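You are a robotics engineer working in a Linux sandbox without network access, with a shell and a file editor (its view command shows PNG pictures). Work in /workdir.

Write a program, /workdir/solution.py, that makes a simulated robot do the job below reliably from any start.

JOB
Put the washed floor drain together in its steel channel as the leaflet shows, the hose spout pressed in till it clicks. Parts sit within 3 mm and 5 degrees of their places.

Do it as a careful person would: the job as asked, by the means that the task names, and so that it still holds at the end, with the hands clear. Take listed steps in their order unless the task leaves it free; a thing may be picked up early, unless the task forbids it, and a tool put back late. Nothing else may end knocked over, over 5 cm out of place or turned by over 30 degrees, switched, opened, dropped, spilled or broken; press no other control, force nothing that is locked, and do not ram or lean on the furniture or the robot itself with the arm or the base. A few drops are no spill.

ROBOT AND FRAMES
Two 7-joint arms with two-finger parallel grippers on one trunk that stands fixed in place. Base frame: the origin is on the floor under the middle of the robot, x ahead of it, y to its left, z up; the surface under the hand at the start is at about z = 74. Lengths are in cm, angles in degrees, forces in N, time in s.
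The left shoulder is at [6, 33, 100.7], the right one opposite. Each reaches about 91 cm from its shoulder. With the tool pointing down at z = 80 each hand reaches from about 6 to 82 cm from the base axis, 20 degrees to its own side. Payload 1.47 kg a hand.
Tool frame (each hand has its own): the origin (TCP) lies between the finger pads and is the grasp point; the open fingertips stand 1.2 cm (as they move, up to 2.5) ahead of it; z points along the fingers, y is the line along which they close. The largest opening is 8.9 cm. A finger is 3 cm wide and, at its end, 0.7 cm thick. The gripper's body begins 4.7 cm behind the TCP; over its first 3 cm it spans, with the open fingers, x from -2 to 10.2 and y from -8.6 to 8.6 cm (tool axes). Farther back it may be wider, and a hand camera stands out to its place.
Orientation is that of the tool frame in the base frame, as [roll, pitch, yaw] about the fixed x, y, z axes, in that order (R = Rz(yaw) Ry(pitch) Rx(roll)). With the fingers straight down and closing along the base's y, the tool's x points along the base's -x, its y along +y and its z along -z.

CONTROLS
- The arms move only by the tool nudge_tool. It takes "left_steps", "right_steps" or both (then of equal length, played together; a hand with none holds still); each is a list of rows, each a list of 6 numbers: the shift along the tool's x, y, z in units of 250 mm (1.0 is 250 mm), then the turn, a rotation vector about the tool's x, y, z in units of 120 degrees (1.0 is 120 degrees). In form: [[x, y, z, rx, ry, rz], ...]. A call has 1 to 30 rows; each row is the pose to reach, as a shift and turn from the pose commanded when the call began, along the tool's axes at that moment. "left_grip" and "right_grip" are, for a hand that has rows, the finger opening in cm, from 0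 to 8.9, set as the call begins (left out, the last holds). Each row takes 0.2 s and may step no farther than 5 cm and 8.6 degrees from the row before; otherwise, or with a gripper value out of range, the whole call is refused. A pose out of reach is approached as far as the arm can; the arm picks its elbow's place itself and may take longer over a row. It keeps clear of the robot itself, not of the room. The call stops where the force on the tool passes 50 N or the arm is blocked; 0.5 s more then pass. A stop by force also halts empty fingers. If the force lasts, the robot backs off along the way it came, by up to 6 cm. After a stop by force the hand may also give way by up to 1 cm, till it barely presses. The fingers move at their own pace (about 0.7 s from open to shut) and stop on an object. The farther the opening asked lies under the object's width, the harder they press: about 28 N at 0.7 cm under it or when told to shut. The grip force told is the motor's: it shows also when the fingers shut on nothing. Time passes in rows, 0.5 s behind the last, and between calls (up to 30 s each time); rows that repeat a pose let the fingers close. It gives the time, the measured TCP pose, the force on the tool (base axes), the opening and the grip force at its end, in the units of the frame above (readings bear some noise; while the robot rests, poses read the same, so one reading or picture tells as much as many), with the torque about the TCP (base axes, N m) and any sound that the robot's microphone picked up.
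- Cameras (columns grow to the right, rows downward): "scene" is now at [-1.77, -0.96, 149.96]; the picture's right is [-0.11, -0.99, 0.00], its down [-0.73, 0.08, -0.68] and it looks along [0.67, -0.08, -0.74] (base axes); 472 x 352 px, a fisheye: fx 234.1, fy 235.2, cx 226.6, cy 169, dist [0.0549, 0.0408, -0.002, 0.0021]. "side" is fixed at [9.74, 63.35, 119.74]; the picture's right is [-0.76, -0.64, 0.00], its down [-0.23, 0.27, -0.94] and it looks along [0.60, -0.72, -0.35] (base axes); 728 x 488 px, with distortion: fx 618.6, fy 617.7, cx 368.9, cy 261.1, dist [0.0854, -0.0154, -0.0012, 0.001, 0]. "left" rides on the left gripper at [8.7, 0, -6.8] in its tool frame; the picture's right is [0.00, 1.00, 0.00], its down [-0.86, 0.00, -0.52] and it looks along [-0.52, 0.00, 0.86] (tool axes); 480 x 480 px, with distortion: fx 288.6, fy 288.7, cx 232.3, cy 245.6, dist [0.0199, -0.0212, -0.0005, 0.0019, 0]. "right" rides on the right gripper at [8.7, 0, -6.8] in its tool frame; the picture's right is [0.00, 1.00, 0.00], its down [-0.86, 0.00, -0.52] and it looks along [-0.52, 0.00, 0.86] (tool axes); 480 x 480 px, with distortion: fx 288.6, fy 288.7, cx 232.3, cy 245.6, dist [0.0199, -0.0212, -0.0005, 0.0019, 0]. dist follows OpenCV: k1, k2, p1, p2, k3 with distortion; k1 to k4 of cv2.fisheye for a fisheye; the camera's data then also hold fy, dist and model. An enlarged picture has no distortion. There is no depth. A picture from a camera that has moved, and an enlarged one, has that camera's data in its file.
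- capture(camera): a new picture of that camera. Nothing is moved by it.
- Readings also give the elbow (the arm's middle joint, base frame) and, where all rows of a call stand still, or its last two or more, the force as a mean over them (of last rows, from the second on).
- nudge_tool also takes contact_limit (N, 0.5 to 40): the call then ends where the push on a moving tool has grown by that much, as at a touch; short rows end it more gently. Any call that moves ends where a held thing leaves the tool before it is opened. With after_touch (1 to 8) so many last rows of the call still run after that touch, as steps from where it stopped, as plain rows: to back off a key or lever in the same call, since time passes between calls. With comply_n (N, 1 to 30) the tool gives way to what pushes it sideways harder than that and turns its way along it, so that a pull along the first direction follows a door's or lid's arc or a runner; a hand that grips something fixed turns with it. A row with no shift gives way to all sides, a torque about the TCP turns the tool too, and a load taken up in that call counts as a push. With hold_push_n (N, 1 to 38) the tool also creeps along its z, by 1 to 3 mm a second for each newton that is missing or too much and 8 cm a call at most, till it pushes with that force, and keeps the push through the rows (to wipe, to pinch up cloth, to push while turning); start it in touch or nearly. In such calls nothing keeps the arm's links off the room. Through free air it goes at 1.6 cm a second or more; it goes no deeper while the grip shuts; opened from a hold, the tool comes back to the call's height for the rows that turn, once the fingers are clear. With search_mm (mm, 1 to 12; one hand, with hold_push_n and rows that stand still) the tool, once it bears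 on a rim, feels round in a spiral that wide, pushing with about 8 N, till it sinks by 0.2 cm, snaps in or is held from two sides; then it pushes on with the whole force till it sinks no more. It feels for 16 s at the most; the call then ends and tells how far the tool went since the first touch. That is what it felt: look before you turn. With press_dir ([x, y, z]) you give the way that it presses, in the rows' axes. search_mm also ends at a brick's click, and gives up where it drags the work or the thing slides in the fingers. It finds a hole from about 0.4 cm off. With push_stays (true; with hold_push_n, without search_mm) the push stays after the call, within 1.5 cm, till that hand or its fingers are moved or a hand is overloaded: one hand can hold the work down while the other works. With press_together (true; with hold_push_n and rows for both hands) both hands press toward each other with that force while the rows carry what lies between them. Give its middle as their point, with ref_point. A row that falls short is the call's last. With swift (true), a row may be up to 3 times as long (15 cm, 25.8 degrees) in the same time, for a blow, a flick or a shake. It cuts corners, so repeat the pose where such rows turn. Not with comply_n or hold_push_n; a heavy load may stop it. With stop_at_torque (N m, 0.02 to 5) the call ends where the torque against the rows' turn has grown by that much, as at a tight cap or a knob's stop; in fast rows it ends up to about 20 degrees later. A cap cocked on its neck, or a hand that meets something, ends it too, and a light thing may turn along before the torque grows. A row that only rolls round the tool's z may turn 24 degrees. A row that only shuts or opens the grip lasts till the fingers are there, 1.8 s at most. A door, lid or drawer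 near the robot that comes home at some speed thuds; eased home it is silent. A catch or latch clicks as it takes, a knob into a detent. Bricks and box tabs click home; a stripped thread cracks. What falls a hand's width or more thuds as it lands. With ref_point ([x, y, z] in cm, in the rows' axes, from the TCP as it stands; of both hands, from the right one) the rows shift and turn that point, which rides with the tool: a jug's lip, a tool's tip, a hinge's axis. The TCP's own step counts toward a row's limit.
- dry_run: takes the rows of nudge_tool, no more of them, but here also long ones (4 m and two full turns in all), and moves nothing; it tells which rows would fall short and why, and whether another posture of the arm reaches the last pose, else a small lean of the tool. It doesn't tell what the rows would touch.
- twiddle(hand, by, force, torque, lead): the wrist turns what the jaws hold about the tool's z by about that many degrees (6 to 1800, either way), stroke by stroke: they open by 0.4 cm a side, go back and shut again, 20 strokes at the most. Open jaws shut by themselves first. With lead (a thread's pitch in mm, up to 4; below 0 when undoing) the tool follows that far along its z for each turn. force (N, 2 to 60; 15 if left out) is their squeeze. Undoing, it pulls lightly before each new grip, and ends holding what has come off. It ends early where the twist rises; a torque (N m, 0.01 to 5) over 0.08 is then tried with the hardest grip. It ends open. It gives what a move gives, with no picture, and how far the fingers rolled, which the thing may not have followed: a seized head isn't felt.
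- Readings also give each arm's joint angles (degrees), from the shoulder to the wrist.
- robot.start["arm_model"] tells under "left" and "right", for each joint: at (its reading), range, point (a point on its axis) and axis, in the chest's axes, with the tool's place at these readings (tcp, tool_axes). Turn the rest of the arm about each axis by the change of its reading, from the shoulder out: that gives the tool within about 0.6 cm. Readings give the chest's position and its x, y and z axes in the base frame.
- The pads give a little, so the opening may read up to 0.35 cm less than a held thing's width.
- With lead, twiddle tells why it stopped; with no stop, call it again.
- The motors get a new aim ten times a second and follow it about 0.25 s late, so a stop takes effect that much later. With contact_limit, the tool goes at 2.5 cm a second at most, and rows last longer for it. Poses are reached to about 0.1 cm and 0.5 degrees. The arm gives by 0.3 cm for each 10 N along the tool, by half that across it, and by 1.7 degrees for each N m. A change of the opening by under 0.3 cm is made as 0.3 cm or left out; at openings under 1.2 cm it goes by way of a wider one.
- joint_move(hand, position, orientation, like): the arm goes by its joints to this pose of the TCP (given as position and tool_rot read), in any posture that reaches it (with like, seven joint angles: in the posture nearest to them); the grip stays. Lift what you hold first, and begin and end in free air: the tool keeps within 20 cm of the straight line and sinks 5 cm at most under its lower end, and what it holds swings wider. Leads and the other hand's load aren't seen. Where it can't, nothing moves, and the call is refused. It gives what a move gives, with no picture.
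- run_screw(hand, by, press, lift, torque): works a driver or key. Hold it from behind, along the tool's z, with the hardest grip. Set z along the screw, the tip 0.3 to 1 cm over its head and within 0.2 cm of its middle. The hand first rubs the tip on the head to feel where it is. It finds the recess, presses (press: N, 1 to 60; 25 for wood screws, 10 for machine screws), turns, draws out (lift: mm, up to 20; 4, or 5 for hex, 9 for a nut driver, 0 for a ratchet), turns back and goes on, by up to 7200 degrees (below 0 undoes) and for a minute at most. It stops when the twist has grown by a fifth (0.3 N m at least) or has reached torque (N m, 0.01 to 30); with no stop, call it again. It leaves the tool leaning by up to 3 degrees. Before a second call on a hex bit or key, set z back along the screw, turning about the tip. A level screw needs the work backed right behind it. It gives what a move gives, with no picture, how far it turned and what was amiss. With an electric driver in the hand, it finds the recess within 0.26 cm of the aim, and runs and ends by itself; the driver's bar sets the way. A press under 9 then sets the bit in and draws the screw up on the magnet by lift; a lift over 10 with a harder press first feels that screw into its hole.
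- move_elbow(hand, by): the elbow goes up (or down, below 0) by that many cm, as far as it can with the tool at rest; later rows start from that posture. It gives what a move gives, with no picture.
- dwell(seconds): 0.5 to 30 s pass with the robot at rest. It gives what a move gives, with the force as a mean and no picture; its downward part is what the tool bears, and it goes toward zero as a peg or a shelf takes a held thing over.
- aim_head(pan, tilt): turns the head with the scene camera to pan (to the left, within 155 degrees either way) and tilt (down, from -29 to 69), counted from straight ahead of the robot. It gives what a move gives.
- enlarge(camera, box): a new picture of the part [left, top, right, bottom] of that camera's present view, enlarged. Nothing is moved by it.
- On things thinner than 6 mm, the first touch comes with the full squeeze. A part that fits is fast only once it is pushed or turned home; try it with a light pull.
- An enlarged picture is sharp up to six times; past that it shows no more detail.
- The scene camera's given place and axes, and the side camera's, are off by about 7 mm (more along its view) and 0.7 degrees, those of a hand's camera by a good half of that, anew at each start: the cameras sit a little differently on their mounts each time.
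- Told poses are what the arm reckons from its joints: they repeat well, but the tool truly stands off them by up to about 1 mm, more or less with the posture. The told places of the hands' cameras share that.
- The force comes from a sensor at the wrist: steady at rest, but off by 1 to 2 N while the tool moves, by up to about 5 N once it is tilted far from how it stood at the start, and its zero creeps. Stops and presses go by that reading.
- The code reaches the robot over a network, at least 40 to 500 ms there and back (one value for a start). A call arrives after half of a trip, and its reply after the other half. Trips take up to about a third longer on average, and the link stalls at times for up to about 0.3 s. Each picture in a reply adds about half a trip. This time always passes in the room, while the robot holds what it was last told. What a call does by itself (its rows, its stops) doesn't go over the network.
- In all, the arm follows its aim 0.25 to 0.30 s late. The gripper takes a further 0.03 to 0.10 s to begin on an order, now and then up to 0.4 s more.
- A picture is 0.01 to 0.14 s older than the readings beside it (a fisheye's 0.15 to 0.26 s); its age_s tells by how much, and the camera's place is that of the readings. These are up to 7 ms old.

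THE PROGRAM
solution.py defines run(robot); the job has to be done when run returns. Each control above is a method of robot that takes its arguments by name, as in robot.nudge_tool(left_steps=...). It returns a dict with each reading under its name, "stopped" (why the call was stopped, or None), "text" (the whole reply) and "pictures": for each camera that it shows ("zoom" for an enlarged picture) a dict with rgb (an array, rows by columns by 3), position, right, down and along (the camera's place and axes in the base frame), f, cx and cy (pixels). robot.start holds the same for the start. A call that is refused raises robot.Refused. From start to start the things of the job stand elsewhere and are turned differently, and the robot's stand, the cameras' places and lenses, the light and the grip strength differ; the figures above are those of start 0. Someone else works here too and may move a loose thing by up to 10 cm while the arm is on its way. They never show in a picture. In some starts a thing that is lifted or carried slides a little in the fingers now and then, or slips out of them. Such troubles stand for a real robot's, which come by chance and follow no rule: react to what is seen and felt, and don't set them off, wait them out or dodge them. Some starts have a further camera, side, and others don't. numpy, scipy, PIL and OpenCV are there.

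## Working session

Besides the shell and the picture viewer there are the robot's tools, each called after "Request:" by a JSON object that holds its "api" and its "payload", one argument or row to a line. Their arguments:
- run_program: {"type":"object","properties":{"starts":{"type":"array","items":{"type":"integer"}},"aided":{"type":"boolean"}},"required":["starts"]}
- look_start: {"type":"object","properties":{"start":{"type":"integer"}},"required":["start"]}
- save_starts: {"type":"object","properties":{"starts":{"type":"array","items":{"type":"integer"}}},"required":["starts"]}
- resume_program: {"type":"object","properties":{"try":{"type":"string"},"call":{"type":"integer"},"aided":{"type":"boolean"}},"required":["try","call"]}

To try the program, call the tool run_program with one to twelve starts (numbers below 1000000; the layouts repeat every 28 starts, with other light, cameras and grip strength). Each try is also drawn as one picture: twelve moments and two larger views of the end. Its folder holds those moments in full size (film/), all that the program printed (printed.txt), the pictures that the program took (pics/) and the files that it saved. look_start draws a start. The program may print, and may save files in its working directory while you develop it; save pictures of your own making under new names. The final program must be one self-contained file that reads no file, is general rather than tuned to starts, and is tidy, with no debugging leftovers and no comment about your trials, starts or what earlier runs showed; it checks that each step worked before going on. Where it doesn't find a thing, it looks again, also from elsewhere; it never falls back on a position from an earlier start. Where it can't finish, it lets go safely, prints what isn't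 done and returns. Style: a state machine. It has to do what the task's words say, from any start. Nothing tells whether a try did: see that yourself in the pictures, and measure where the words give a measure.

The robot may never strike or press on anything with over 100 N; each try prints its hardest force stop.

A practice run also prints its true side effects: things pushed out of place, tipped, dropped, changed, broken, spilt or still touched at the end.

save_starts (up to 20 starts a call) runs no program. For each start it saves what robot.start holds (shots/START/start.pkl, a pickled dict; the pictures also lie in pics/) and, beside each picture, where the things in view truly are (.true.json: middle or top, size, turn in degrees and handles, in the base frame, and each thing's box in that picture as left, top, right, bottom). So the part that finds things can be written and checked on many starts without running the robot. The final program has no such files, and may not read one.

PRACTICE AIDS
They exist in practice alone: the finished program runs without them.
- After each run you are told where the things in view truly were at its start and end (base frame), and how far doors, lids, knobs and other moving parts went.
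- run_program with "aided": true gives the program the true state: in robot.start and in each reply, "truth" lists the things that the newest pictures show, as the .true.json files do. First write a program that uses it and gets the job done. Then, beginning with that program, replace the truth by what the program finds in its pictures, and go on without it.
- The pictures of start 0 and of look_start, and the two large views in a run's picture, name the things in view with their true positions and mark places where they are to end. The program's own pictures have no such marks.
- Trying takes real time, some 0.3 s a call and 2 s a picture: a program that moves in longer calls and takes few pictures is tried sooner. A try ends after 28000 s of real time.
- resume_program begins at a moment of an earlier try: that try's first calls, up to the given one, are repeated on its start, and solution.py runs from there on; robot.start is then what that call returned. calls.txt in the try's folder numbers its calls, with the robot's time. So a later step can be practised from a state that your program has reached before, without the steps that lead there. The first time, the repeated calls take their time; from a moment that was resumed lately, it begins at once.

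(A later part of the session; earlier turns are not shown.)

```bash
cd /workdir; cat dev/src/40_planning.py
```

```text
# ---------------------------------------------------------------- arm and planning

HEADROOM = 11       # the arms travel this high over the table: clear of the channel, wherever it may have been moved
STANDOFF = 7        # how far a hand stays back before and after a handover
OVERRUN = 0.35      # by how much a part may come down deeper than it is meant to
LOOSENING = 0.8     # how far the fingers open to let go in a narrow place
DETOURS = ((4, 0), (3, 4), (9, 5), (15, 3), (15, 12), (2, 12))      # up, and back toward the shoulder


class Arm:
    """The kinematics of one arm. Its postures keep the elbow up and the third joint at zero."""

    def __init__(self, start, name):
        model = start['arm_model'][name]
        self.chest = pose(np.array(start['chest axes']).T, start['chest position'])
        self.at, self.points, self.axes = np.array(model['at']), np.array(model['point']), unit(np.array(model['axis']))
        self.tool = pose(Rotation.from_matrix(np.array(model['tool_axes']).T).as_matrix(), model['tcp'])
        self.mirror = np.sign(self.axes[0, 2])
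        self.shoulder = put(self.chest, self.points[1])
        self.side = np.sign(self.shoulder[1])
        tool, joints = self.forward(np.zeros((1, 7)))
        self.tool_at_zero = (inv(self.chest) @ tool[0])[:3, :3]
        self.wrist = put(inv(tool[0]), joints[0, 5]) @ self.tool_at_zero.T
        self.upper, self.fore = np.diff(joints[0, [1, 3, 5]], axis=0) @ self.chest[:3, :3] @ (1j, 0, 1)

    def forward(self, q):
        """The tool's poses and the joints' places for a stack of postures."""
        T, joints = np.tile(self.chest, (len(q), 1, 1)), []
        for point, axis, angle in zip(self.points, self.axes, np.radians(q - self.at).T):
            joints.append(put(T, point))
            link = np.tile(np.eye(4), (len(q), 1, 1))
            link[:, :3, :3] = Rotation.from_rotvec(angle[:, None] * axis).as_matrix()
            link[:, :3, 3] = point - link[:, :3, :3] @ point
            T = T @ link
        return T @ self.tool, np.stack(joints, 1)

    def solve(self, poses):
        """The postures for a stack of tool poses, and how awkward each is (infinite if out of reach)."""
        poses = inv(self.chest) @ poses
        R = poses[:, :3, :3] @ self.tool_at_zero.T
        base = poses[:, :3, 3] + R[:, :, 2] * self.wrist[2] - self.points[1]
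        a, b, offset = abs(self.upper), abs(self.fore), 0 * base
        for _ in range(12):
            wrist = base + offset
            pan, reach = np.arctan2(wrist[:, 1], wrist[:, 0]), wrist[:, 2] + 1j * norm(wrist[:, :2], axis=1)
            bend = np.arccos(np.clip((abs(reach) ** 2 - a * a - b * b) / (2 * a * b), -1, 1))
            upper = np.angle(reach / (a + b * np.exp(1j * bend)))
            pitch = upper + bend - np.angle(self.fore)
            fore = Rotation.from_euler('ZY', np.c_[pan, pitch]).as_matrix()
            hand = np.swapaxes(fore, 1, 2) @ R
            before, offset = offset, unit(fore[:, :, 2] - R[:, :, 2] * hand[:, 2, 2:]) * -self.wrist[0]
        lift = upper - np.angle(self.upper)
        q = np.degrees(np.c_[pan, lift, 0 * pan, pitch - lift, np.arctan2(hand[:, 1, 2], hand[:, 0, 2]),
                             np.arccos(np.clip(hand[:, 2, 2], -1, 1)), np.arctan2(hand[:, 2, 1], -hand[:, 2, 0])])
        q[:, ::2] *= self.mirror
        fine = ((norm(offset - before, axis=1) < 0.05) & (np.abs(q[:, [0, 1, 4, 6]]) < (120, 105, 150, 160)).all(1)
                & (q[:, 3] > 36) & (q[:, 3] < 165) & (q[:, 5] > 12) & (q[:, 5] < 160))
        cost = (2 * ramp(q[:, 3], 65, 36) ** 2 + ramp(q[:, 3], 130, 165) + ramp(q[:, 5], 40, 12) ** 2
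                + 0.5 * (q[:, 4] / 100) ** 2 + 0.5 * (q[:, 6] / 140) ** 4)
        return q, np.where(fine, cost, np.inf)

    def limbs(self, q):
        """The balls of forearm and upper arm for a stack of postures."""
        joints = self.forward(q)[1]
        shoulder, elbow, wrist = joints[:, 1], joints[:, 3], joints[:, 5]
        centres = np.hstack([np.linspace(wrist, elbow, 7, axis=1), np.linspace(elbow, shoulder, 4, axis=1)])
        return np.dstack([centres, np.full(centres.shape[:2], 6.0)])

    def body(self, q, width):
        return np.concatenate([placed(sweep(width), self.forward(q)[0]), self.limbs(q)], 1)


@dataclass
class Scene:
    """What stands in the way: the table top and some things; the gripper may come closer to them by slack."""
    table: float
    things: list
    slack: float = 0

    def aloft(self):
        return Scene(self.table + HEADROOM, self.things)

    def climb(self, shape, T):
        """How far a thing at pose T has to rise to travel."""
        return max(self.table + HEADROOM + 1.8 - put(T, shape.sparse)[:, 2].min(), 3)

    def room(self, balls, limit=1.5):
        room = np.minimum(balls[..., 2] - balls[..., 3] - self.table, limit)
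        for thing in self.things:
            room = np.minimum(room, thing.shape.room(put(inv(thing.pose), balls[..., :3]), balls[..., 3], limit))
        return room

    def bears(self, shape, T):
        """Whether a thing could lie at this pose: neither afloat nor sunk into something."""
        skin, core = (dots(put(T, shape.middle + k * (shape.cloud - shape.middle))) for k in (1, 0.5))
        return self.room(skin).min() < 0.5 and self.room(core).min() > 0.16

    def tightness(self, widths, poses):
        """How close the gripper comes to anything at these openings and poses; infinite if it would touch."""
        balls = placed(sweep(*widths), poses)
        room, finger = self.room(balls) + self.slack, balls[..., 3] < 0.5
        fingers, rest = room[finger].min(), room[~finger].min()
        if fingers < 0.08 or rest < 0.4:
            return np.inf
        return ramp(fingers, 0.3, 0.08) * 0.3 + ramp(rest, 1.5, 0.4) ** 2 * 1.5


def route(climb, aside=(0, 0, 0)):
    """The shifts that lead out from a place: first aside, then up."""
    return np.array([shift(p) for p in (*steps(np.zeros(3), aside, 0.5)[:-1], *steps(aside, aside + climb * UP, 1))])


def beside(points):
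    """How far points in the channel's frame stay outside its rim, seen from above."""
    return (np.abs(points[:, :2]) - CHANNEL.half[:2]).max(1).min()


def ways_out(thing, channel):
    """The level shifts after which a thing can be lifted past the channel's rim, the shortest first."""
    points = put(inv(channel.pose) @ thing.pose, thing.shape.sparse)
    if points[:, 2].max() > 7 or beside(points) > 2:
        return [np.zeros(3)]
    ways = [np.zeros(3)] * int(beside(points) > 0.4)
    for heading in range(0, 360, 30):
        for way in steps(np.zeros(3), turn('z', heading)[:3, 0] * 8, 0.5)[1:]:
            if CHANNEL.room(points + way, np.zeros(len(points)), 1).min() < 0.15:
                break
            if beside(points + way) > 2 and norm(way) > 2:
                ways.append(channel.pose[:3, :3] @ way)
                break
    return sorted(ways, key=norm)[:3]


def best_pose(arm, poses, scene, tightness, routes, extra=0):
    """The handiest of these tool poses from which the arm can also follow one of the routes: (cost, index, route)."""
    q, cost = arm.solve(poses)
    cost, best, ends = cost + extra, (np.inf, None, None), np.array([shifts[-1] for shifts in routes])
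    for i in np.argsort(cost):
        if cost[i] >= best[0]:
            break
        if cost[i] + tightness(poses[[i]]) >= best[0]:
            continue
        for shifts, above, cost_above in zip(routes, *arm.solve(ends @ poses[i])):
            total = cost[i] + cost_above / 3 + 0.3 * norm(shifts[-1, :2, 3])
            if (total < best[0] and np.abs(above - q[i]).max() < 60
                    and scene.room(arm.limbs(np.array([q[i], above]))).min() > 0.5):
                total += tightness(shifts @ poses[i])
                best = (total, i, shifts) if total < best[0] else best
    return best


def plan_pick(arm, thing, grip, scene, routes, tried):
    """How to take a thing out of a scene with this grip, rather not as already tried: (cost, tool pose, route)."""
    def tightness(poses):
        around = scene.tightness((grip.opening, grip.width), poses)
        return around if np.isinf(around) else around + Scene(-np.inf, [thing]).tightness([grip.opening], poses)

    poses = thing.swivelled(grip.swivel) @ thing.kind.spins @ grip.pose
    poses = poses[(poses[:, 2, 2] < -0.45) & (np.abs(poses[:, 2, 1]) < (0.5 if thing.kind.spin else 0.35))]
    if not len(poses):
        return np.inf, None, None
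    extra = 1.5 * (1 + poses[:, 2, 2])
    for T in tried:
        change = (poses - T)[:, :3]
        extra += 2.5 * (norm(change[..., 3], axis=1) < 1.5) * (norm(change[..., :3], axis=(1, 2)) < 0.6)
    cost, i, shifts = best_pose(arm, poses, scene, tightness, routes, extra)
    return cost, None if i is None else poses[i], shifts


def plan_release(arm, grip, places, scene, climb, extra=0):
    """How to bring a held part down to one of these poses and let go: (cost, index)."""
    tightness = partial(scene.tightness, (grip.width, grip.width + LOOSENING))
    return best_pose(arm, places @ grip.pose, scene, tightness, [route(climb)], extra)[:2]


def plan_handover(giver, given, taker, taken, kind, scene):
    """Where in the air the taker can get its grip on a part that the giver holds: (cost, part's pose, taker's grip)."""
    def clearance(grip):
        room = 1
        for back, (still, moving) in product((0, 1, 2, 4), ((given, grip), (grip, given))):
            room = min(room, gap(placed(sweep(still.width), still.pose),
                                 placed(sweep(moving.width, moving.opening), moving.pose @ shift(0, 0, -back))))
            if room < 0.3:
                break
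        return room

    takes = np.array([shift(x, 0, scene.table + z) @ aim(-taker.side * heading, lean) @ turn('z', roll)
                      for (x, z), heading, lean, roll
                      in product(((42, 24), (50, 27)), (45, 70, 95), range(15, 91, 15), range(0, 360, 30))])
    q_take, cost_take = taker.solve(takes)
    cost_take += taker.solve(takes @ shift(0, 0, -STANDOFF))[1]
    best = np.inf, None, None
    for spin in kind.spins:
        grip = replace(taken, pose=spin @ taken.pose)
        room = clearance(grip)
        if room < 0.3:
            continue
        gives = takes @ inv(grip.pose) @ given.pose
        q_give, cost = giver.solve(gives)
        cost += giver.solve(gives @ shift(0, 0, -STANDOFF))[1] + cost_take + 3 * (1 - room)
        for i in np.argsort(cost)[:6]:
            if cost[i] < best[0]:
                a, b = taker.body(q_take[[i]], grip.opening)[0], giver.body(q_give[[i]], given.width)[0]
                limbs = min(gap(taker.limbs(q_take[[i]])[0], b), gap(giver.limbs(q_give[[i]])[0], a))
                if limbs > 4 and scene.aloft().room(np.vstack([a, b])).min() > 1:
                    best = cost[i], takes[i] @ inv(grip.pose), grip
    return best


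def plan_way(arm, start, goal, width, load, scene, other):
    """Tool poses that lead from the posture start to goal, clear of the scene and of the other arm's balls."""
    def free(a, b):
        postures = steps(a, b, 2)
        balls = np.concatenate([arm.body(postures, width), placed(load, arm.forward(postures)[0])], 1)
        return min(scene.room(balls).min(), min(gap(row, other) for row in balls[::2]) - 1)

    def detours(T):
        inward = unit((arm.shoulder - T[:3, 3]) * (1, 1, 0))
        poses = [shift(UP * up + inward * back) @ T for up, back in DETOURS]
        q, cost = arm.solve(np.array(poses + [T @ shift(0, 0, -10)]))
        return [[]] + [[posture] for posture in q[np.isfinite(cost)]]

    end = arm.solve(goal[None])[0][0]
    needed = min(1.2, free(start, start) - 0.25, free(end, end) - 0.25)
    ways = [[start, *a, *b, end] for a, b in product(detours(arm.forward(start[None])[0][0]), detours(goal))]
    clear = lru_cache(None)(lambda a, b: free(np.array(a), np.array(b)) >= needed)
    for way in sorted(ways, key=lambda way: norm(np.diff(way, axis=0), axis=1).sum()):
        legs = list(zip(way, way[1:]))
        if all(clear(tuple(a), tuple(b)) for a, b in legs):
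            return arm.forward(np.vstack([steps(a, b, 0.5) for a, b in legs]))[0]
    return None


def plan_looks(hand, points, scene, earlier, leans, count=3):
    """Tool poses that show these points on a slant and otherwise than the earlier views did, the best first."""
    middle, arm, lens, other, load = points.mean(0), hand.arm, hand.lens_pose, hand.other.bulk, hand.load_balls
    near = max(21, 1.9 * norm(points - middle, axis=1).max())
    choices = list(product(range(0, 360, 15), leans, np.radians((31, 14)), (1, 1.25, 1.6, 2.1)))
    poses = np.array([shift(middle) @ aim(heading, lean) @ shift(-lens[:3, 3])
                      @ shift(near * far * np.sin(a), 0, -near * far * np.cos(a)) for heading, lean, a, far in choices])
    cameras = poses @ lens
    sights = unit(middle - cameras[:, :3, 3])
    q, cost = arm.solve(poses)
    cost += 1.5 * np.array(choices)[:, 3] + np.abs(angle_between(sights, -UP) - 32) / 12
    cost += norm(q - hand.posture, axis=1) / 120
    for view in earlier:
        cost += 3 * ramp(angle_between(sights, middle - view.eye), 45, 10)
        cost += 2 * ramp(angle_between(cameras[:, :3, 0], view.T[:3, 0]), 70, 20)
    local = put(inv(cameras), points)
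    cost += 8 * (np.abs(local[..., :2]).max(-1) > 0.76 * local[..., 2]).mean(1)
    best = []
    for i in np.argsort(cost)[:np.isfinite(cost).sum()]:
        if len(best) == count and cost[i] > best[-1][0]:
            break
        body = np.vstack([arm.body(q[[i]], hand.width)[0], placed(load, poses[i])])
        if scene.aloft().room(body).min() >= 1.5 and gap(body, other) > 4:
            hidden = 1 - in_sight(cameras[i, :3, 3], points, np.vstack([body, other]), scene.things).mean()
            best = sorted(best + [(cost[i] + 10 * hidden, i)])[:count]
    return [poses[i] for _, i in best]
```

```bash
cd /workdir; cat dev/drops.py; cat dev/debug_tail.py | head -120; for s in 59 64 67; do echo "== $s"; cat runs/031_start$s/printed.txt | tail -30; done
```

```text
# dev only: lets each part fall once at a random moment of its carry
MAX_TROUBLES, MAX_REAL = 22, 4200
_play = Hand.play
def play(self, poses, opening=None, **options):
    job = _D['job']
    rng = _D.setdefault('rng', np.random.default_rng(SEED + int(abs(job.link.robot.start['left_position'][0]) * 100)))
    if self.load and opening is None:
        i = job.parts.index(self.load)
        left = _D.setdefault('drops', {}).setdefault(i, (rng.integers(14, 34) if i < 7 else rng.integers(14, 75)) if i in WHICH else 1e9)
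        if left < len(poses) and 'contact_limit' not in options:
            _D['drops'][i] = 1e9
            if left > 0: _play(self, poses[:left])
            _log('  DROP', self.load.kind.name, put(inv(job.channel.pose), self.load.middle))
            for w, n in ((min(self.width + 2, 8.9), 4), (self.asked, 4)):
                self.link.call('nudge_tool', **{self.name + '_steps': [[0] * 6] * n, self.name + '_grip': float(w)})
            self.mind_loads()
            return _play(self, poses[max(left, 0):])
        _D['drops'][i] -= len(poses)
    return _play(self, poses, opening, **options)
Hand.play = play
SEED, WHICH = 0, range(8)


# ======== dev only
import pickle, time, os, traceback
np.set_printoptions(precision=2, suppress=True, linewidth=170)
_N = {'floor drain leaflet': 'leaflet', 'drain channel': 'channel', 'drain seal': 'seal', 'drain grate': 'grate'}
MAX_TROUBLES, MAX_REAL = 6, 2600
_D = dict(h='left', pending=[], n=0, job=None, log=open('log.txt', 'w'), t0=time.time(), state='', fits=[])
def _log(*a):
    print(*a, file=_D['log'], flush=True)
def _snapshot(job):
    return dict(things=[(t.kind.name, t.pose, t.seat, t.done) for t in (job.leaflet, job.channel, *job.parts)], table=job.table,
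                part=job.parts.index(job.part) if job.part else None, hand=job.hand.name, calibrated=job.calibrated,
                hands={h.name: dict(mount=h.camera.mount, tint=h.camera.table_tint, bias=h.bias, load=bool(h.load), asked=h.asked,
                                    grip=h.grip and (h.grip.pose, h.grip.width, h.grip.final, h.grip.cost), pose=h.pose, q=h.posture) for h in job.hands})
def _restore(job, snap):
    for t, (_, t.pose, t.seat, t.done) in zip((job.leaflet, job.channel, *job.parts), snap['things']): pass
    job.table, job.calibrated, job.rounds = snap['table'], snap['calibrated'], 1
    job.part = None if snap['part'] is None else job.parts[snap['part']]
    for h in job.hands:
        d = snap['hands'][h.name]
        h.camera.mount, h.camera.table_tint, h.bias, h.asked = d['mount'], d['tint'], d['bias'], d['asked']
        h.load, h.grip = job.part if d['load'] else None, d['grip'] and Grip(*d['grip'])
        if h.name == snap['hand']: job.hand = h
def _flush():
    job = _D['job']
    for n, view, truth, hand, before in _D['pending']:
        img = view.rgb.copy(); text = ''
        for t in job.others():
            try:
                for u, v in view.outline(t.shape, t.pose, job.others(t))[1]:
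                    img[int(v + .5), int(u + .5)] = (255, 0, 0) if t is job.part else (0, 255, 255)
            except Exception:
                pass
            near = [x for x in truth or [] if _N.get(x['name'], x['name']) == t.kind.name]
            if near and (t is job.part or t is job.channel or _D['state'] == 'take_stock'):
                x = min(near, key=lambda x: norm(t.middle - x['centre']))
                c = put(t.pose, t.shape.cloud)
                text += ' | %s e%s tilt %.0f/%d' % (t.kind.name[-6:], t.middle - x['centre'], angle_between(t.pose[:3, 2], UP), x['tilt'])
        cv2.putText(img, '%d %s %s' % (n, _D['state'], hand), (4, 16), 0, 0.55, (255, 0, 255), 2)
        cv2.imwrite('v%03d.jpg' % n, img[..., ::-1], [1, 92])
        pickle.dump(dict(rgb=view.rgb, told=view.told, focus=view.focus, centre=view.centre, balls=view.balls, hand=hand, truth=truth,
                         state=_D['state'], before=before, after=_snapshot(job)), open('v%03d.pkl' % n, 'wb'))
        _log('    v%d' % n, ' '.join(_D['fits'][-14:]), text)
        _D['fits'] = []
    _D['pending'] = []
_fit, _judge, _look, _call, _best = fit, judge, Hand.look, Link.call, best_fit
def best_fit(*a, **k):
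    was = _D.get("judging"); _D["judging"] = True
    r = _best(*a, **k)
    _D["judging"] = was; _D["fits"].append("%.2f" % r[1])
    return r
def fit(*a, **k):
    r = _fit(*a, **k)
    if not _D.get('judging'): _D['fits'].append('%.2f' % r[1])
    return r
def judge(*a, **k):
    _D['judging'] = True
    r = _judge(*a, **k)
    _D['judging'] = False
    _D['fits'].append('J%.2f' % r)
    return r
def look(self, *a, **k):
    view = _look(self, *a, **k)
    _D['pending'].append((_D['n'], view, self.link.reading.get('truth'), self.name, _snapshot(_D['job']))); _D['n'] += 1
    return view
Hand.look = look
def call(self, control, **k):
    if control != 'enlarge': _flush()
    r = _call(self, control, **k)
    _D['calls'] = _D.get('calls', 0) + 1
    if control != 'enlarge':
        h = _D['h'] = k.get('hand') or ('left' if 'left_steps' in k else 'right' if 'right_steps' in k else _D['h'])
        heard = [l for l in r['text'].split('\n') if 'heard' in l]
        _log('  c%d %s %s n%d%s t%.0f' % (_D['calls'], control[:5], h[0], len(k.get(h + '_steps', [])), ' L%g' % k['contact_limit'] if 'contact_limit' in k else '', r['clock']),
             np.array(r[h + '_position']), 'F', np.round(r[h + '_contact_force'], 1), 'w', r[h + '_width'], r[h + '_grip_force'], 'q', np.round(r[h + '_joint angles']).astype(int), (r['stopped'] or '').replace('the force on the tool changed by as much as was asked', 'TOUCH').replace('stopped in ', '')[:90], *heard)
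    return r
Link.call = call
def _wrap(name):
    inner = getattr(Job, name)
    def outer(self):
        _D['job'], _D['state'] = self, name
        _D['same'] = _D.get('same', 0) + 1 if name in ('find', 'take_stock', 'survey', 'search') else 0
        if time.time() - _D['t0'] > MAX_REAL or _D['same'] > 12: raise SystemError('dev abort')
        _log('%s %s real %.0f call %d' % (name.upper(), self.part.kind.name if self.part else '', time.time() - _D['t0'], _D.get('calls', 0)))
        pickle.dump(_snapshot(self), open('s%03d_%s.pkl' % (_D.get('calls', 0), name), 'wb'))
        try:
            r = inner(self)
            if name in ('plan', 'inspect') and self.move.grip:
                m = self.move; _log('  ->', m.state.name, m.hand.name, 'cost %.2f' % m.cost, 'grip', m.grip.pose[:3, 3], 'lean %.0f' % angle_between(m.grip.pose[:3, 2], -UP), 'w', m.grip.width)
            if name == 'calibrate':
                _log('  table', self.table, [(h.name, h.camera.mount[:3, 3], rotation_vector(np.eye(4), h.camera.mount), h.bias) for h in self.hands])
            return r
        except Trouble as e:
            _log('  TROUBLE', e); _D['troubles'] = _D.get('troubles', 0) + 1
            if _D['troubles'] > MAX_TROUBLES: raise SystemError('dev abort: ' + str(e))
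            raise
        finally:
            _flush()
    setattr(Job, name, outer)
for _s in State:
    if _s is not State.END: _wrap(_s.name.lower())
def run(robot):
    state = State.PREPARE
    if 'RESUME' in globals():
        import base64, zlib
        start, snap, name, _D['calls'] = pickle.loads(zlib.decompress(base64.b64decode(RESUME)))
        class Proxy:
            def __getattr__(self, k): return start if k == 'start' else getattr(robot, k)
        job = Job(Proxy()); job.link.reading.update(robot.start); _restore(job, snap); state = State[name.upper()]
    else:
        job, start = Job(robot), dict(robot.start)
    pickle.dump(start, open('start.pkl', 'wb'))
    try:
        _D['job'] = job
        if 'HOOK' in globals(): HOOK(job, state)
        else: job.run(state)
    except Exception:
        print(traceback.format_exc()[-(60 if 'dev abort' in traceback.format_exc() else 900):])
    print('real %.0f s, calls %d, pictures %d' % (time.time() - _D['t0'], _D.get('calls', 0), _D['n']))
== 59
SEAT: the dip tube has slipped out of the fingers
The dip tube sits within 0.6 mm and 0.2 degrees of its place.
SEAT: the hair basket has slipped out of the fingers
The hair basket sits within 0.8 mm and 0.6 degrees of its place.
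SEAT: the hair comb has slipped out of the fingers
The hair comb sits within 0.7 mm and 0.4 degrees of its place.
SEAT: the hair comb has slipped out of the fingers
The hair comb sits within 0.5 mm and 0.2 degrees of its place.
SEAT: the grate has slipped out of the fingers
The grate sits within 0.9 mm and 0.2 degrees of its place.
HAND_OVER: the hose spout has slipped out of the fingers
HAND_OVER: the hose spout has slipped out of the fingers
PLAN: there is no way to take the hose spout
PLAN: there is no way to take the hose spout
PLAN: there is no way to take the hose spout
PLAN: there is no way to take the hose spout
PLAN: there is no way to take the hose spout
PLAN: there is no way to take the hose spout
PLAN: there is no way to take the hose spout
PLAN: there is no way to take the hose spout
PLAN: there is no way to take the hose spout
PLAN: there is no way to take the hose spout
PLAN: there is no way to take the hose spout
PLAN: there is no way to take the hose spout
PLAN: there is no way to take the hose spout
PLAN: there is no way to take the hose spout
PLAN: there is no way to take the hose spout
temError: dev abort: there is no way to take the hose spout

real 2185 s, calls 958, pictures 279
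== 64
SEAT: the seal has slipped out of the fingers
PICK: the fingers closed to 1.2 cm on the seal
PICK: the fingers closed to 1.6 cm on the seal
The seal sits within 0.5 mm and 0.4 degrees of its place.
SEAT: the odour trap has slipped out of the fingers
The odour trap sits within 0.2 mm and 0.3 degrees of its place.
SEAT: the dip tube has slipped out of the fingers
The dip tube sits within 0.6 mm and 0.5 degrees of its place.
SEAT: the hair basket has slipped out of the fingers
The hair basket sits within 0.4 mm and 0.5 degrees of its place.
The hair comb sits within 1.0 mm and 1.3 degrees of its place.
SEAT: the hair comb has slipped out of the fingers
The hair comb sits within 0.4 mm and 1.2 degrees of its place.
The hair comb sits within 1.1 mm and 2.2 degrees of its place.
PICK: the grate has slipped out of the fingers
RECOVER: the right hand was held up
PICK: the grate has slipped out of the fingers
PICK: the grate has slipped out of the fingers
The grate sits within 0.6 mm and 0.7 degrees of its place.
HAND_OVER: the hose spout has slipped out of the fingers
      ^^^^^^^^^^^^^^^^^^^^^^^^^^^^^^
SystemError: dev abort

real 1981 s, calls 853, pictures 234
== 67
PICK: the seal has slipped out of the fingers
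PLAN: there is no way to take the seal
PLAN: there is no way to take the seal
      ^^^^^^^^^^^^^^^^^^^^^^^^^^^^^^
SystemError: dev abort

real 614 s, calls 186, pictures 49
```

```bash
cd /workdir; cat dev/src/25_parts.py; cat dev/bench.py; cat dev/b2.py
```

```text
# ---------------------------------------------------------------- the parts and how to hold them

@dataclass
class Hold:
    """A place to pinch a part: the pads close along frame's y onto its origin; lean 0 comes down frame's z."""
    frame: np.ndarray
    width: float
    leans: tuple = range(-165, 181, 15)
    final: bool = False
    cost: float = 0
    margin: float = 0.25        # what the pads' edges have to keep from the rest of the part
    depths: tuple = (1.4, 1, 0.7, 0.45, 0.25)
    asides: tuple = (0, -0.7, 0.7, -1.15, 1.15)


@dataclass
class Grip:
    """The tool's pose in a part's frame, with the part's width there; a final grip may bring it to its seat."""
    pose: np.ndarray
    width: float
    final: bool = False
    cost: float = 0
    swivel: float = 0           # by how much the closing fingers turn the part on the spot

    @property
    def opening(self):
        return min(WIDEST, self.width + 1.8 + abs(self.swivel) / 14)


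def distinct(grips, count, usable=lambda grip: True):
    """The first few usable grips that differ from each other."""
    chosen = []
    for grip in grips:
        if len(chosen) == count:
            break
        if all((apart(grip.pose, other.pose) > (1.2, 10)).any() for other in chosen) and usable(grip):
            chosen.append(grip)
    return chosen


@dataclass(eq=False)
class Kind:
    name: str
    shape: Shape
    colour: str
    tilts: tuple                # the tilts at which it can lie on a level surface
    spin: int = 0               # the turn about z that leaves it alike; 0 if it is round
    seats: tuple = ()           # its poses in the finished drain, in the channel's frame
    holds: tuple = ()
    mouth: float = 0            # how far above its seat it first meets its guide
    entry: float = 0            # how far above its seat the fingers may let go of it
    pusher: tuple = None        # the opening and the height at which the fingertips can push it home
    clicks: bool = False
    soft: bool = False          # it squashes and falls out if it is gripped from outside
    swivels: tuple = (0,)

    @cached_property
    def spins(self):
        return np.array([turn('z', a) for a in range(0, 360, self.spin or 15)])

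    def grounded(self, T):
        """The pose in which, turned like T, it touches the ground with its middle over the origin."""
        return shift(*-put(T, self.shape.middle)[:2], -put(T, self.shape.cloud)[:, 2].min()) @ T

    def resting(self, tilt, heading):
        return self.grounded(turn('z', heading) @ turn('y', tilt))

    @cached_property
    def rests(self):
        """For each tilt, its resting poses at all headings."""
        step = 20 if self.shape.radius < 5 else 7.5
        return [[self.resting(tilt, heading) for heading in np.arange(0, 360 if tilt % 180 else self.spin or 1, step)]
                for tilt in self.tilts]

    @cached_property
    def tumbles(self):
        """Its poses for all the ways in which it may have fallen among other things, in groups."""
        if self.spin:
            rolls = range(0, 181, 45) if len(self.tilts) > 1 else (0, 15, 30, 48)
            return [[turn('z', heading) @ turn('x', pitch) @ turn('y', roll) @ shift(-self.shape.middle)
                     for heading, pitch in product(range(0, 360, 10), (-22, 0, 22))] for roll in rolls]
        return [[turn('z', heading) @ turn('y', tilt) @ shift(-self.shape.middle)
                 for heading in np.arange(0, 360, 20 / max(np.sin(np.radians(tilt)), 0.05))]
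                for tilt in range(0, 181, 18)]

    @cached_property
    def grips(self):
        """All grips that its holds allow, the firmest first."""
        grips = []
        for hold in self.holds:
            for lean, depth, aside in product(hold.leans, hold.depths, hold.asides):
                T = hold.frame @ aim(0, lean) @ shift(aside, 0, depth - fingertip(hold.width))
                final = hold.final and abs(lean) <= 50
                cost = hold.cost + 0.5 * (1.4 - depth) + 0.5 * aside ** 2 + final * (abs(lean) / 30) ** 1.5
                balls = placed(gripper(hold.width), T)
                if (pad_margin(put(inv(T), self.shape.cloud), hold.width) >= hold.margin
                        and self.shape.room(balls[:, :3], balls[:, 3], 0.1).min() > -0.15):
                    swivels = (0,) if aside else self.swivels
                    grips += [Grip(T, hold.width, final, cost + abs(a) / 15, a) for a in swivels]
        return sorted(grips, key=lambda grip: grip.cost)


TOP = (0, -8, 8, -15, 15, -22, 22, -30, 30, 38, 45, 50)
FLANK = tuple(s * a for s in SIDES for a in range(60, 181, 15))
FOOT = tuple(180 + a for a in TOP)
ACROSS, ON_EDGE = turn('z', 90), turn('x', 90) @ turn('y', 90)

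SEAL_HOLDS = (
    *[Hold(shift(0, s * 2.18, 1.9), 1.4, TOP, final=True, margin=-1, asides=(0,)) for s in SIDES],
    *[Hold(shift(0, s * 1.93, 0.4), 0.9, FOOT, margin=-1, asides=(0,)) for s in SIDES],
    Hold(shift(2.2, 0, 1.2) @ ON_EDGE, 2.4, range(-30, 31, 15), cost=1))
TRAP_HOLDS = (
    Hold(shift(0, 0, 4.9), 5.4, TOP + FLANK, final=True),
    Hold(shift(0, 0, 2), 4.1, FLANK),
    Hold(shift(0, 0, 0.8), 4.1, FOOT))
TUBE_HOLDS = (
    Hold(shift(0, 0, 4.45), 5.2, TOP + FLANK, final=True),
    Hold(shift(0, 0, 0.7), 2.4, FLANK))
BASKET_HOLDS = (
    Hold(shift(0, 0, 1.35), 5.4, TOP + FLANK, final=True),
    Hold(shift(0, 0, 2.25), 1.4, TOP, final=True, cost=0.8))
COMB_HOLDS = (
    Hold(shift(0, 0, 1.7) @ ACROSS, 1.4, TOP + (60,), final=True),
    *[Hold(shift(0, 0, 1.5) @ turn('y', a) @ ACROSS, 1.4, TOP, cost=2 + abs(a) / 10) for a in (-22, -12, 12, 22)],
    Hold(shift(0, 5.1, 0.8) @ ACROSS, 1.4, TOP + FOOT, cost=1),
    *[Hold(shift(0, y, 0.2) @ ACROSS, 1.4, FOOT, cost=2, depths=(1, 0.5)) for y in (0, 3.3)],
    *[Hold(shift(0, y, width / 2) @ ON_EDGE, width, TOP, cost=cost, depths=(1, 0.55, 0.25), margin=0.1)
      for y, width, cost in ((-5.1, 2.05, 1), (5.1, 2.05, 1), (-3.3, 1.95, 2), (3.3, 1.95, 2), (0, 2.25, 2))])
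GRATE_HOLDS = tuple(Hold(shift(0, 0, 1.4) @ turn('z', a), 4, TOP, final=True) for a in range(0, 180, 15))
SPOUT_HOLDS = (
    Hold(shift(0, 0, 1.65), 4.2, TOP[:5], final=True, depths=(0.3,)),
    Hold(shift(0, 0, 1.55), 4.2, FLANK, depths=(1.4, 1, 0.7), asides=(0, -0.7, 0.7)),
    Hold(shift(0, 0, 0.45), 2.9, FLANK + (-96, 96), cost=1.5, margin=0.3, depths=(1.4, 1)))

KINDS = {kind.name: kind for kind in (
    Kind('leaflet', LEAFLET, 'printed', tilts=(-63,)),
    Kind('channel', CHANNEL, 'grey', tilts=(0,), spin=180),
    Kind('seal', SEAL, 'black', tilts=(0, 72, 180), holds=SEAL_HOLDS, soft=True,
         seats=(shift(0, 0, 3.68),), mouth=1.6, entry=1.15, pusher=(4.4, 2.4)),
    Kind('odour trap', TRAP, 'blue', tilts=(0, 81, 180), holds=TRAP_HOLDS,
         seats=(shift(0, 0, 1.68),), mouth=4.4, entry=0.8, pusher=(3.9, 5.26)),
    Kind('dip tube', TUBE, 'grey', tilts=(0, 71, 180), holds=TUBE_HOLDS,
         seats=(shift(0, 0, 2.94),), mouth=4, entry=0.9, pusher=(3.6, 4.8)),
    Kind('hair basket', BASKET, 'green', tilts=(0, 90, 156, 180), holds=BASKET_HOLDS,
         seats=(shift(0, 0, 6.99),), mouth=0.75),
    Kind('hair comb', COMB, 'yellow', tilts=(0, 90, 180), spin=180, holds=COMB_HOLDS, swivels=(0, -20, 20, -38, 38),
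         seats=(shift(-8.8, 0, 7.47), shift(8.8, 0, 7.47)), mouth=3.2),
    Kind('grate', GRATE, 'grey', tilts=(0,), spin=180, holds=GRATE_HOLDS,
         seats=(shift(0, 0, 10.07),), mouth=0.7),
    Kind('hose spout', SPOUT, 'grey', tilts=(0, 58, 104, 180), holds=SPOUT_HOLDS,
         seats=(shift(0, 0, 10.8),), mouth=1.2, entry=0.4, pusher=(3.3, 2.1), clicks=True),
)}
ORDER = ('seal', 'odour trap', 'dip tube', 'hair basket', 'hair comb', 'hair comb', 'grate', 'hose spout')


@dataclass(eq=False)
class Thing:
    kind: Kind
    pose: np.ndarray = None
    seat: np.ndarray = None     # its place in the channel's frame, once one is taken
    done: bool = False

    @property
    def shape(self):
        return self.kind.shape

    @property
    def middle(self):
        return put(self.pose, self.shape.middle)

    @property
    def top(self):
        """A few points that lie over its upper parts, level with its highest."""
        points = put(self.pose, self.shape.sparse)
        points = points[points[:, 2] >= np.percentile(points[:, 2], 75) - 0.01]
        points[:, 2] = put(self.pose, self.shape.cloud)[:, 2].max()
        return points[::len(points) // 50 + 1]

    def swivelled(self, angle):
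        """Its pose turned about the upright through its middle; a round thing's with its y level."""
        T = shift(self.middle) @ turn('z', angle) @ shift(-self.middle) @ self.pose
        return T if self.kind.spin else T @ turn('z', np.degrees(np.arctan2(-T[2, 1], -T[2, 0])))

    def pinches(self):
        """Grips for when none of its own holds can be had: wherever two upright pads meet it squarely as it lies."""
        T, shape, grips = self.swivelled(0), self.shape, []
        spots = put(T, shape.middle + np.outer((0, -0.65, 0.65), shape.half * (shape.half == shape.half.max())))
        for spot, heading, lean, depth in product(spots, range(0, 360, 15), range(-36, 61, 12), (1.4, 0.7)):
            tips = inv(T) @ shift(spot) @ turn('z', heading_of(T @ ACROSS)) @ aim(heading, lean) @ shift(0, 0, depth)
            points = put(inv(tips), shape.cloud)
            points = points[(np.abs(points[:, 0]) < 1.55) & (points[:, 2] < 0)]
            if len(points):
                ends, width = (points[:, 1].min(), points[:, 1].max()), np.ptp(points[:, 1])
                points = points[(np.abs(points[:, 0]) < 1.2) & (points[:, 2] < -0.35)]
                contacts = [points[np.abs(points[:, 1] - end) < 0.08, ::2] for end in ends]
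                if 1.2 < width < 7.6 and cdist(*contacts).min(initial=np.inf) < 0.3 * width:
                    cost = 5.4 - depth + 20 * self.kind.soft
                    grips.append(Grip(tips @ shift(0, np.mean(ends), -fingertip(width)), width, cost=cost))
        return sorted(grips, key=lambda grip: grip.cost)

    def overlaps(self, other):
        points = put(inv(other.pose) @ self.pose, self.shape.sparse)
        return (other.shape.room(points, np.zeros(len(points)), 1) < 0.3).mean() > 0.1
import glob
for f in sorted(glob.glob('/workdir/dev/src/*.py')): exec(open(f).read())
import pickle, time, sys, json
from types import SimpleNamespace as NS
np.set_printoptions(precision=2,suppress=True,linewidth=170)
NAMES={'floor drain leaflet':'leaflet','drain channel':'channel','drain seal':'seal','drain grate':'grate'}
def folder(run): return glob.glob(f'/workdir/runs/{run}*')[0]
def restore(job, snap):
    for t, (_, t.pose, t.seat, t.done) in zip((job.leaflet, job.channel, *job.parts), snap['things']): pass
    job.table, job.calibrated, job.rounds = snap['table'], snap['calibrated'], 1
    job.part = None if snap['part'] is None else job.parts[snap['part']]
    for h in job.hands:
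        d = snap['hands'][h.name]
        h.camera.mount, h.camera.table_tint, h.bias, h.asked = d['mount'], d['tint'], d['bias'], d['asked']
        h.load, h.grip = job.part if d['load'] else None, d['grip'] and Grip(*d['grip'])
        T = d['pose']
        job.link.reading.update({h.name+'_position': T[:3,3]-h.bias, h.name+'_tool_rot': Rotation.from_matrix(T[:3,:3]).as_euler('xyz',degrees=True), h.name+'_joint angles': d['q'], h.name+'_width': d['grip'][1] if d['load'] else d['asked']})
        if h.name == snap['hand']: job.hand = h
    return job
def new_job(run): return Job(NS(start=pickle.load(open(folder(run)+'/start.pkl','rb'))))
def snap(run, name): return restore(new_job(run), pickle.load(open(glob.glob(f'{folder(run)}/s{name}*.pkl')[0],'rb')))
def load(run, n, when='before', job=None):
    d=pickle.load(open(f'{folder(run)}/v{n:03d}.pkl','rb'))
    job=job or restore(new_job(run), d[when])
    hand=next(h for h in job.hands if h.name==d['hand'])
    if hand.camera.table_tint is None: hand.camera.table_tint=d['after']['hands'][hand.name]['tint']
    return job, View(d['rgb'],d['told'],d['focus'],d['centre'],hand.camera,d['balls']), d
def truth(d, name): return [x for x in d['truth'] or [] if NAMES.get(x['name'],x['name'])==name]
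def draw(view, items, name=None, k=1):
    img=cv2.resize(view.rgb,None,fx=k,fy=k,interpolation=cv2.INTER_CUBIC)
    for (shape,T),c in zip(items,[(255,0,0),(0,255,255),(255,0,255),(0,255,0),(255,255,0)]*9):
        for u,v in view.outline(shape,T,())[1]: img[int((v+.5)*k),int((u+.5)*k)]=c
    if name: cv2.imwrite(name,img[...,::-1])
    return img
exec(open('/workdir/dev/bench.py').read()); exec("NAMES_=NAMES\ndef layout"+open('/workdir/dev/t4.py').read().split("if __name__")[0].split("def layout")[1])
```

```bash
cd /workdir; ls runs/031_start64 | grep -v '^v\|^s[0-9]' ; grep -n "PICK grate\|TROUBLE\|DROP" runs/031_start64/log.txt | head -60
```

```text
calls.txt
film
film.png
log.txt
pics
printed.txt
solution.py
start.pkl
93:  DROP seal [ 1.6   9.56 15.7 ]
96:  TROUBLE the seal has slipped out of the fingers
156:  TROUBLE the fingers closed to 1.2 cm on the seal
224:  TROUBLE the fingers closed to 1.6 cm on the seal
338:  DROP odour trap [11.71 25.88 15.72]
341:  TROUBLE the odour trap has slipped out of the fingers
428:  DROP dip tube [ 3.45 18.6  17.09]
431:  TROUBLE the dip tube has slipped out of the fingers
531:  DROP hair basket [ 4.25  3.1  14.1 ]
534:  TROUBLE the hair basket has slipped out of the fingers
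668:  DROP hair comb [ 3.82  1.06 26.57]
671:  TROUBLE the hair comb has slipped out of the fingers
787:PICK grate real 1545 call 632
797:  TROUBLE the grate has slipped out of the fingers
800:  TROUBLE the right hand was held up
820:PICK grate real 1585 call 655
833:  TROUBLE the grate has slipped out of the fingers
855:PICK grate real 1628 call 682
869:  DROP grate [  4.01 -32.88   8.41]
872:  TROUBLE the grate has slipped out of the fingers
908:PICK grate real 1714 call 727
990:  DROP hose spout [-13.21  10.76  18.68]
993:  TROUBLE the hose spout has slipped out of the fingers
```

```bash
cd /workdir; grep -n "TROUBLE\|DROP" runs/031_start63/log.txt | head -40; echo; grep -n "TROUBLE\|DROP" runs/031_start67/log.txt | head; echo;  grep -n "TROUBLE\|DROP" runs/031_start59/log.txt | head -30
```

```text
96:  TROUBLE the seal has slipped out of the fingers
137:  DROP seal [ 7.14 15.46  3.2 ]
140:  TROUBLE the seal has slipped out of the fingers
263:  DROP odour trap [ 24.53 -10.71  15.35]
266:  TROUBLE the odour trap has slipped out of the fingers
335:  TROUBLE the channel is not where it was
386:  DROP dip tube [39.79 -2.67 15.08]
389:  TROUBLE the dip tube has slipped out of the fingers
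443:  TROUBLE the channel is not where it was
498:  TROUBLE the hair basket has slipped out of the fingers
532:  DROP hair basket [ 17.37 -13.54  10.52]
535:  TROUBLE the hair basket has slipped out of the fingers
628:  DROP hair comb [-8.82  0.01 12.4 ]
631:  TROUBLE the hair comb has slipped out of the fingers
700:  DROP hair comb [ 8.76 -0.05 12.45]
704:  TROUBLE the hair comb has slipped out of the fingers
779:  DROP grate [-23.62 -17.5   14.32]
782:  TROUBLE the grate has slipped out of the fingers

92:  TROUBLE the seal has slipped out of the fingers
112:  TROUBLE there is no way to take the seal
128:  TROUBLE there is no way to take the seal

103:  DROP seal [-0.03 -0.02  7.06]
219:  DROP dip tube [ 3.63 -5.87 15.54]
222:  TROUBLE the dip tube has slipped out of the fingers
310:  DROP hair basket [ 1.5  -2.25 14.14]
313:  TROUBLE the hair basket has slipped out of the fingers
399:  DROP hair comb [-24.66  -1.    13.87]
402:  TROUBLE the hair comb has slipped out of the fingers
505:  DROP hair comb [-6.98 -2.42 16.68]
508:  TROUBLE the hair comb has slipped out of the fingers
638:  DROP grate [-30.5  -15.45  14.83]
641:  TROUBLE the grate has slipped out of the fingers
733:  TROUBLE the hose spout has slipped out of the fingers
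807:  TROUBLE the hose spout has slipped out of the fingers
853:  TROUBLE there is no way to take the hose spout
889:  TROUBLE there is no way to take the hose spout
906:  TROUBLE there is no way to take the hose spout
922:  TROUBLE there is no way to take the hose spout
949:  TROUBLE there is no way to take the hose spout
966:  TROUBLE there is no way to take the hose spout
983:  TROUBLE there is no way to take the hose spout
1035:  TROUBLE there is no way to take the hose spout
1053:  TROUBLE there is no way to take the hose spout
1070:  TROUBLE there is no way to take the hose spout
1105:  TROUBLE there is no way to take the hose spout
1122:  TROUBLE there is no way to take the hose spout
1139:  TROUBLE there is no way to take the hose spout
1167:  TROUBLE there is no way to take the hose spout
1184:  TROUBLE there is no way to take the hose spout
1202:  TROUBLE there is no way to take the hose spout
```

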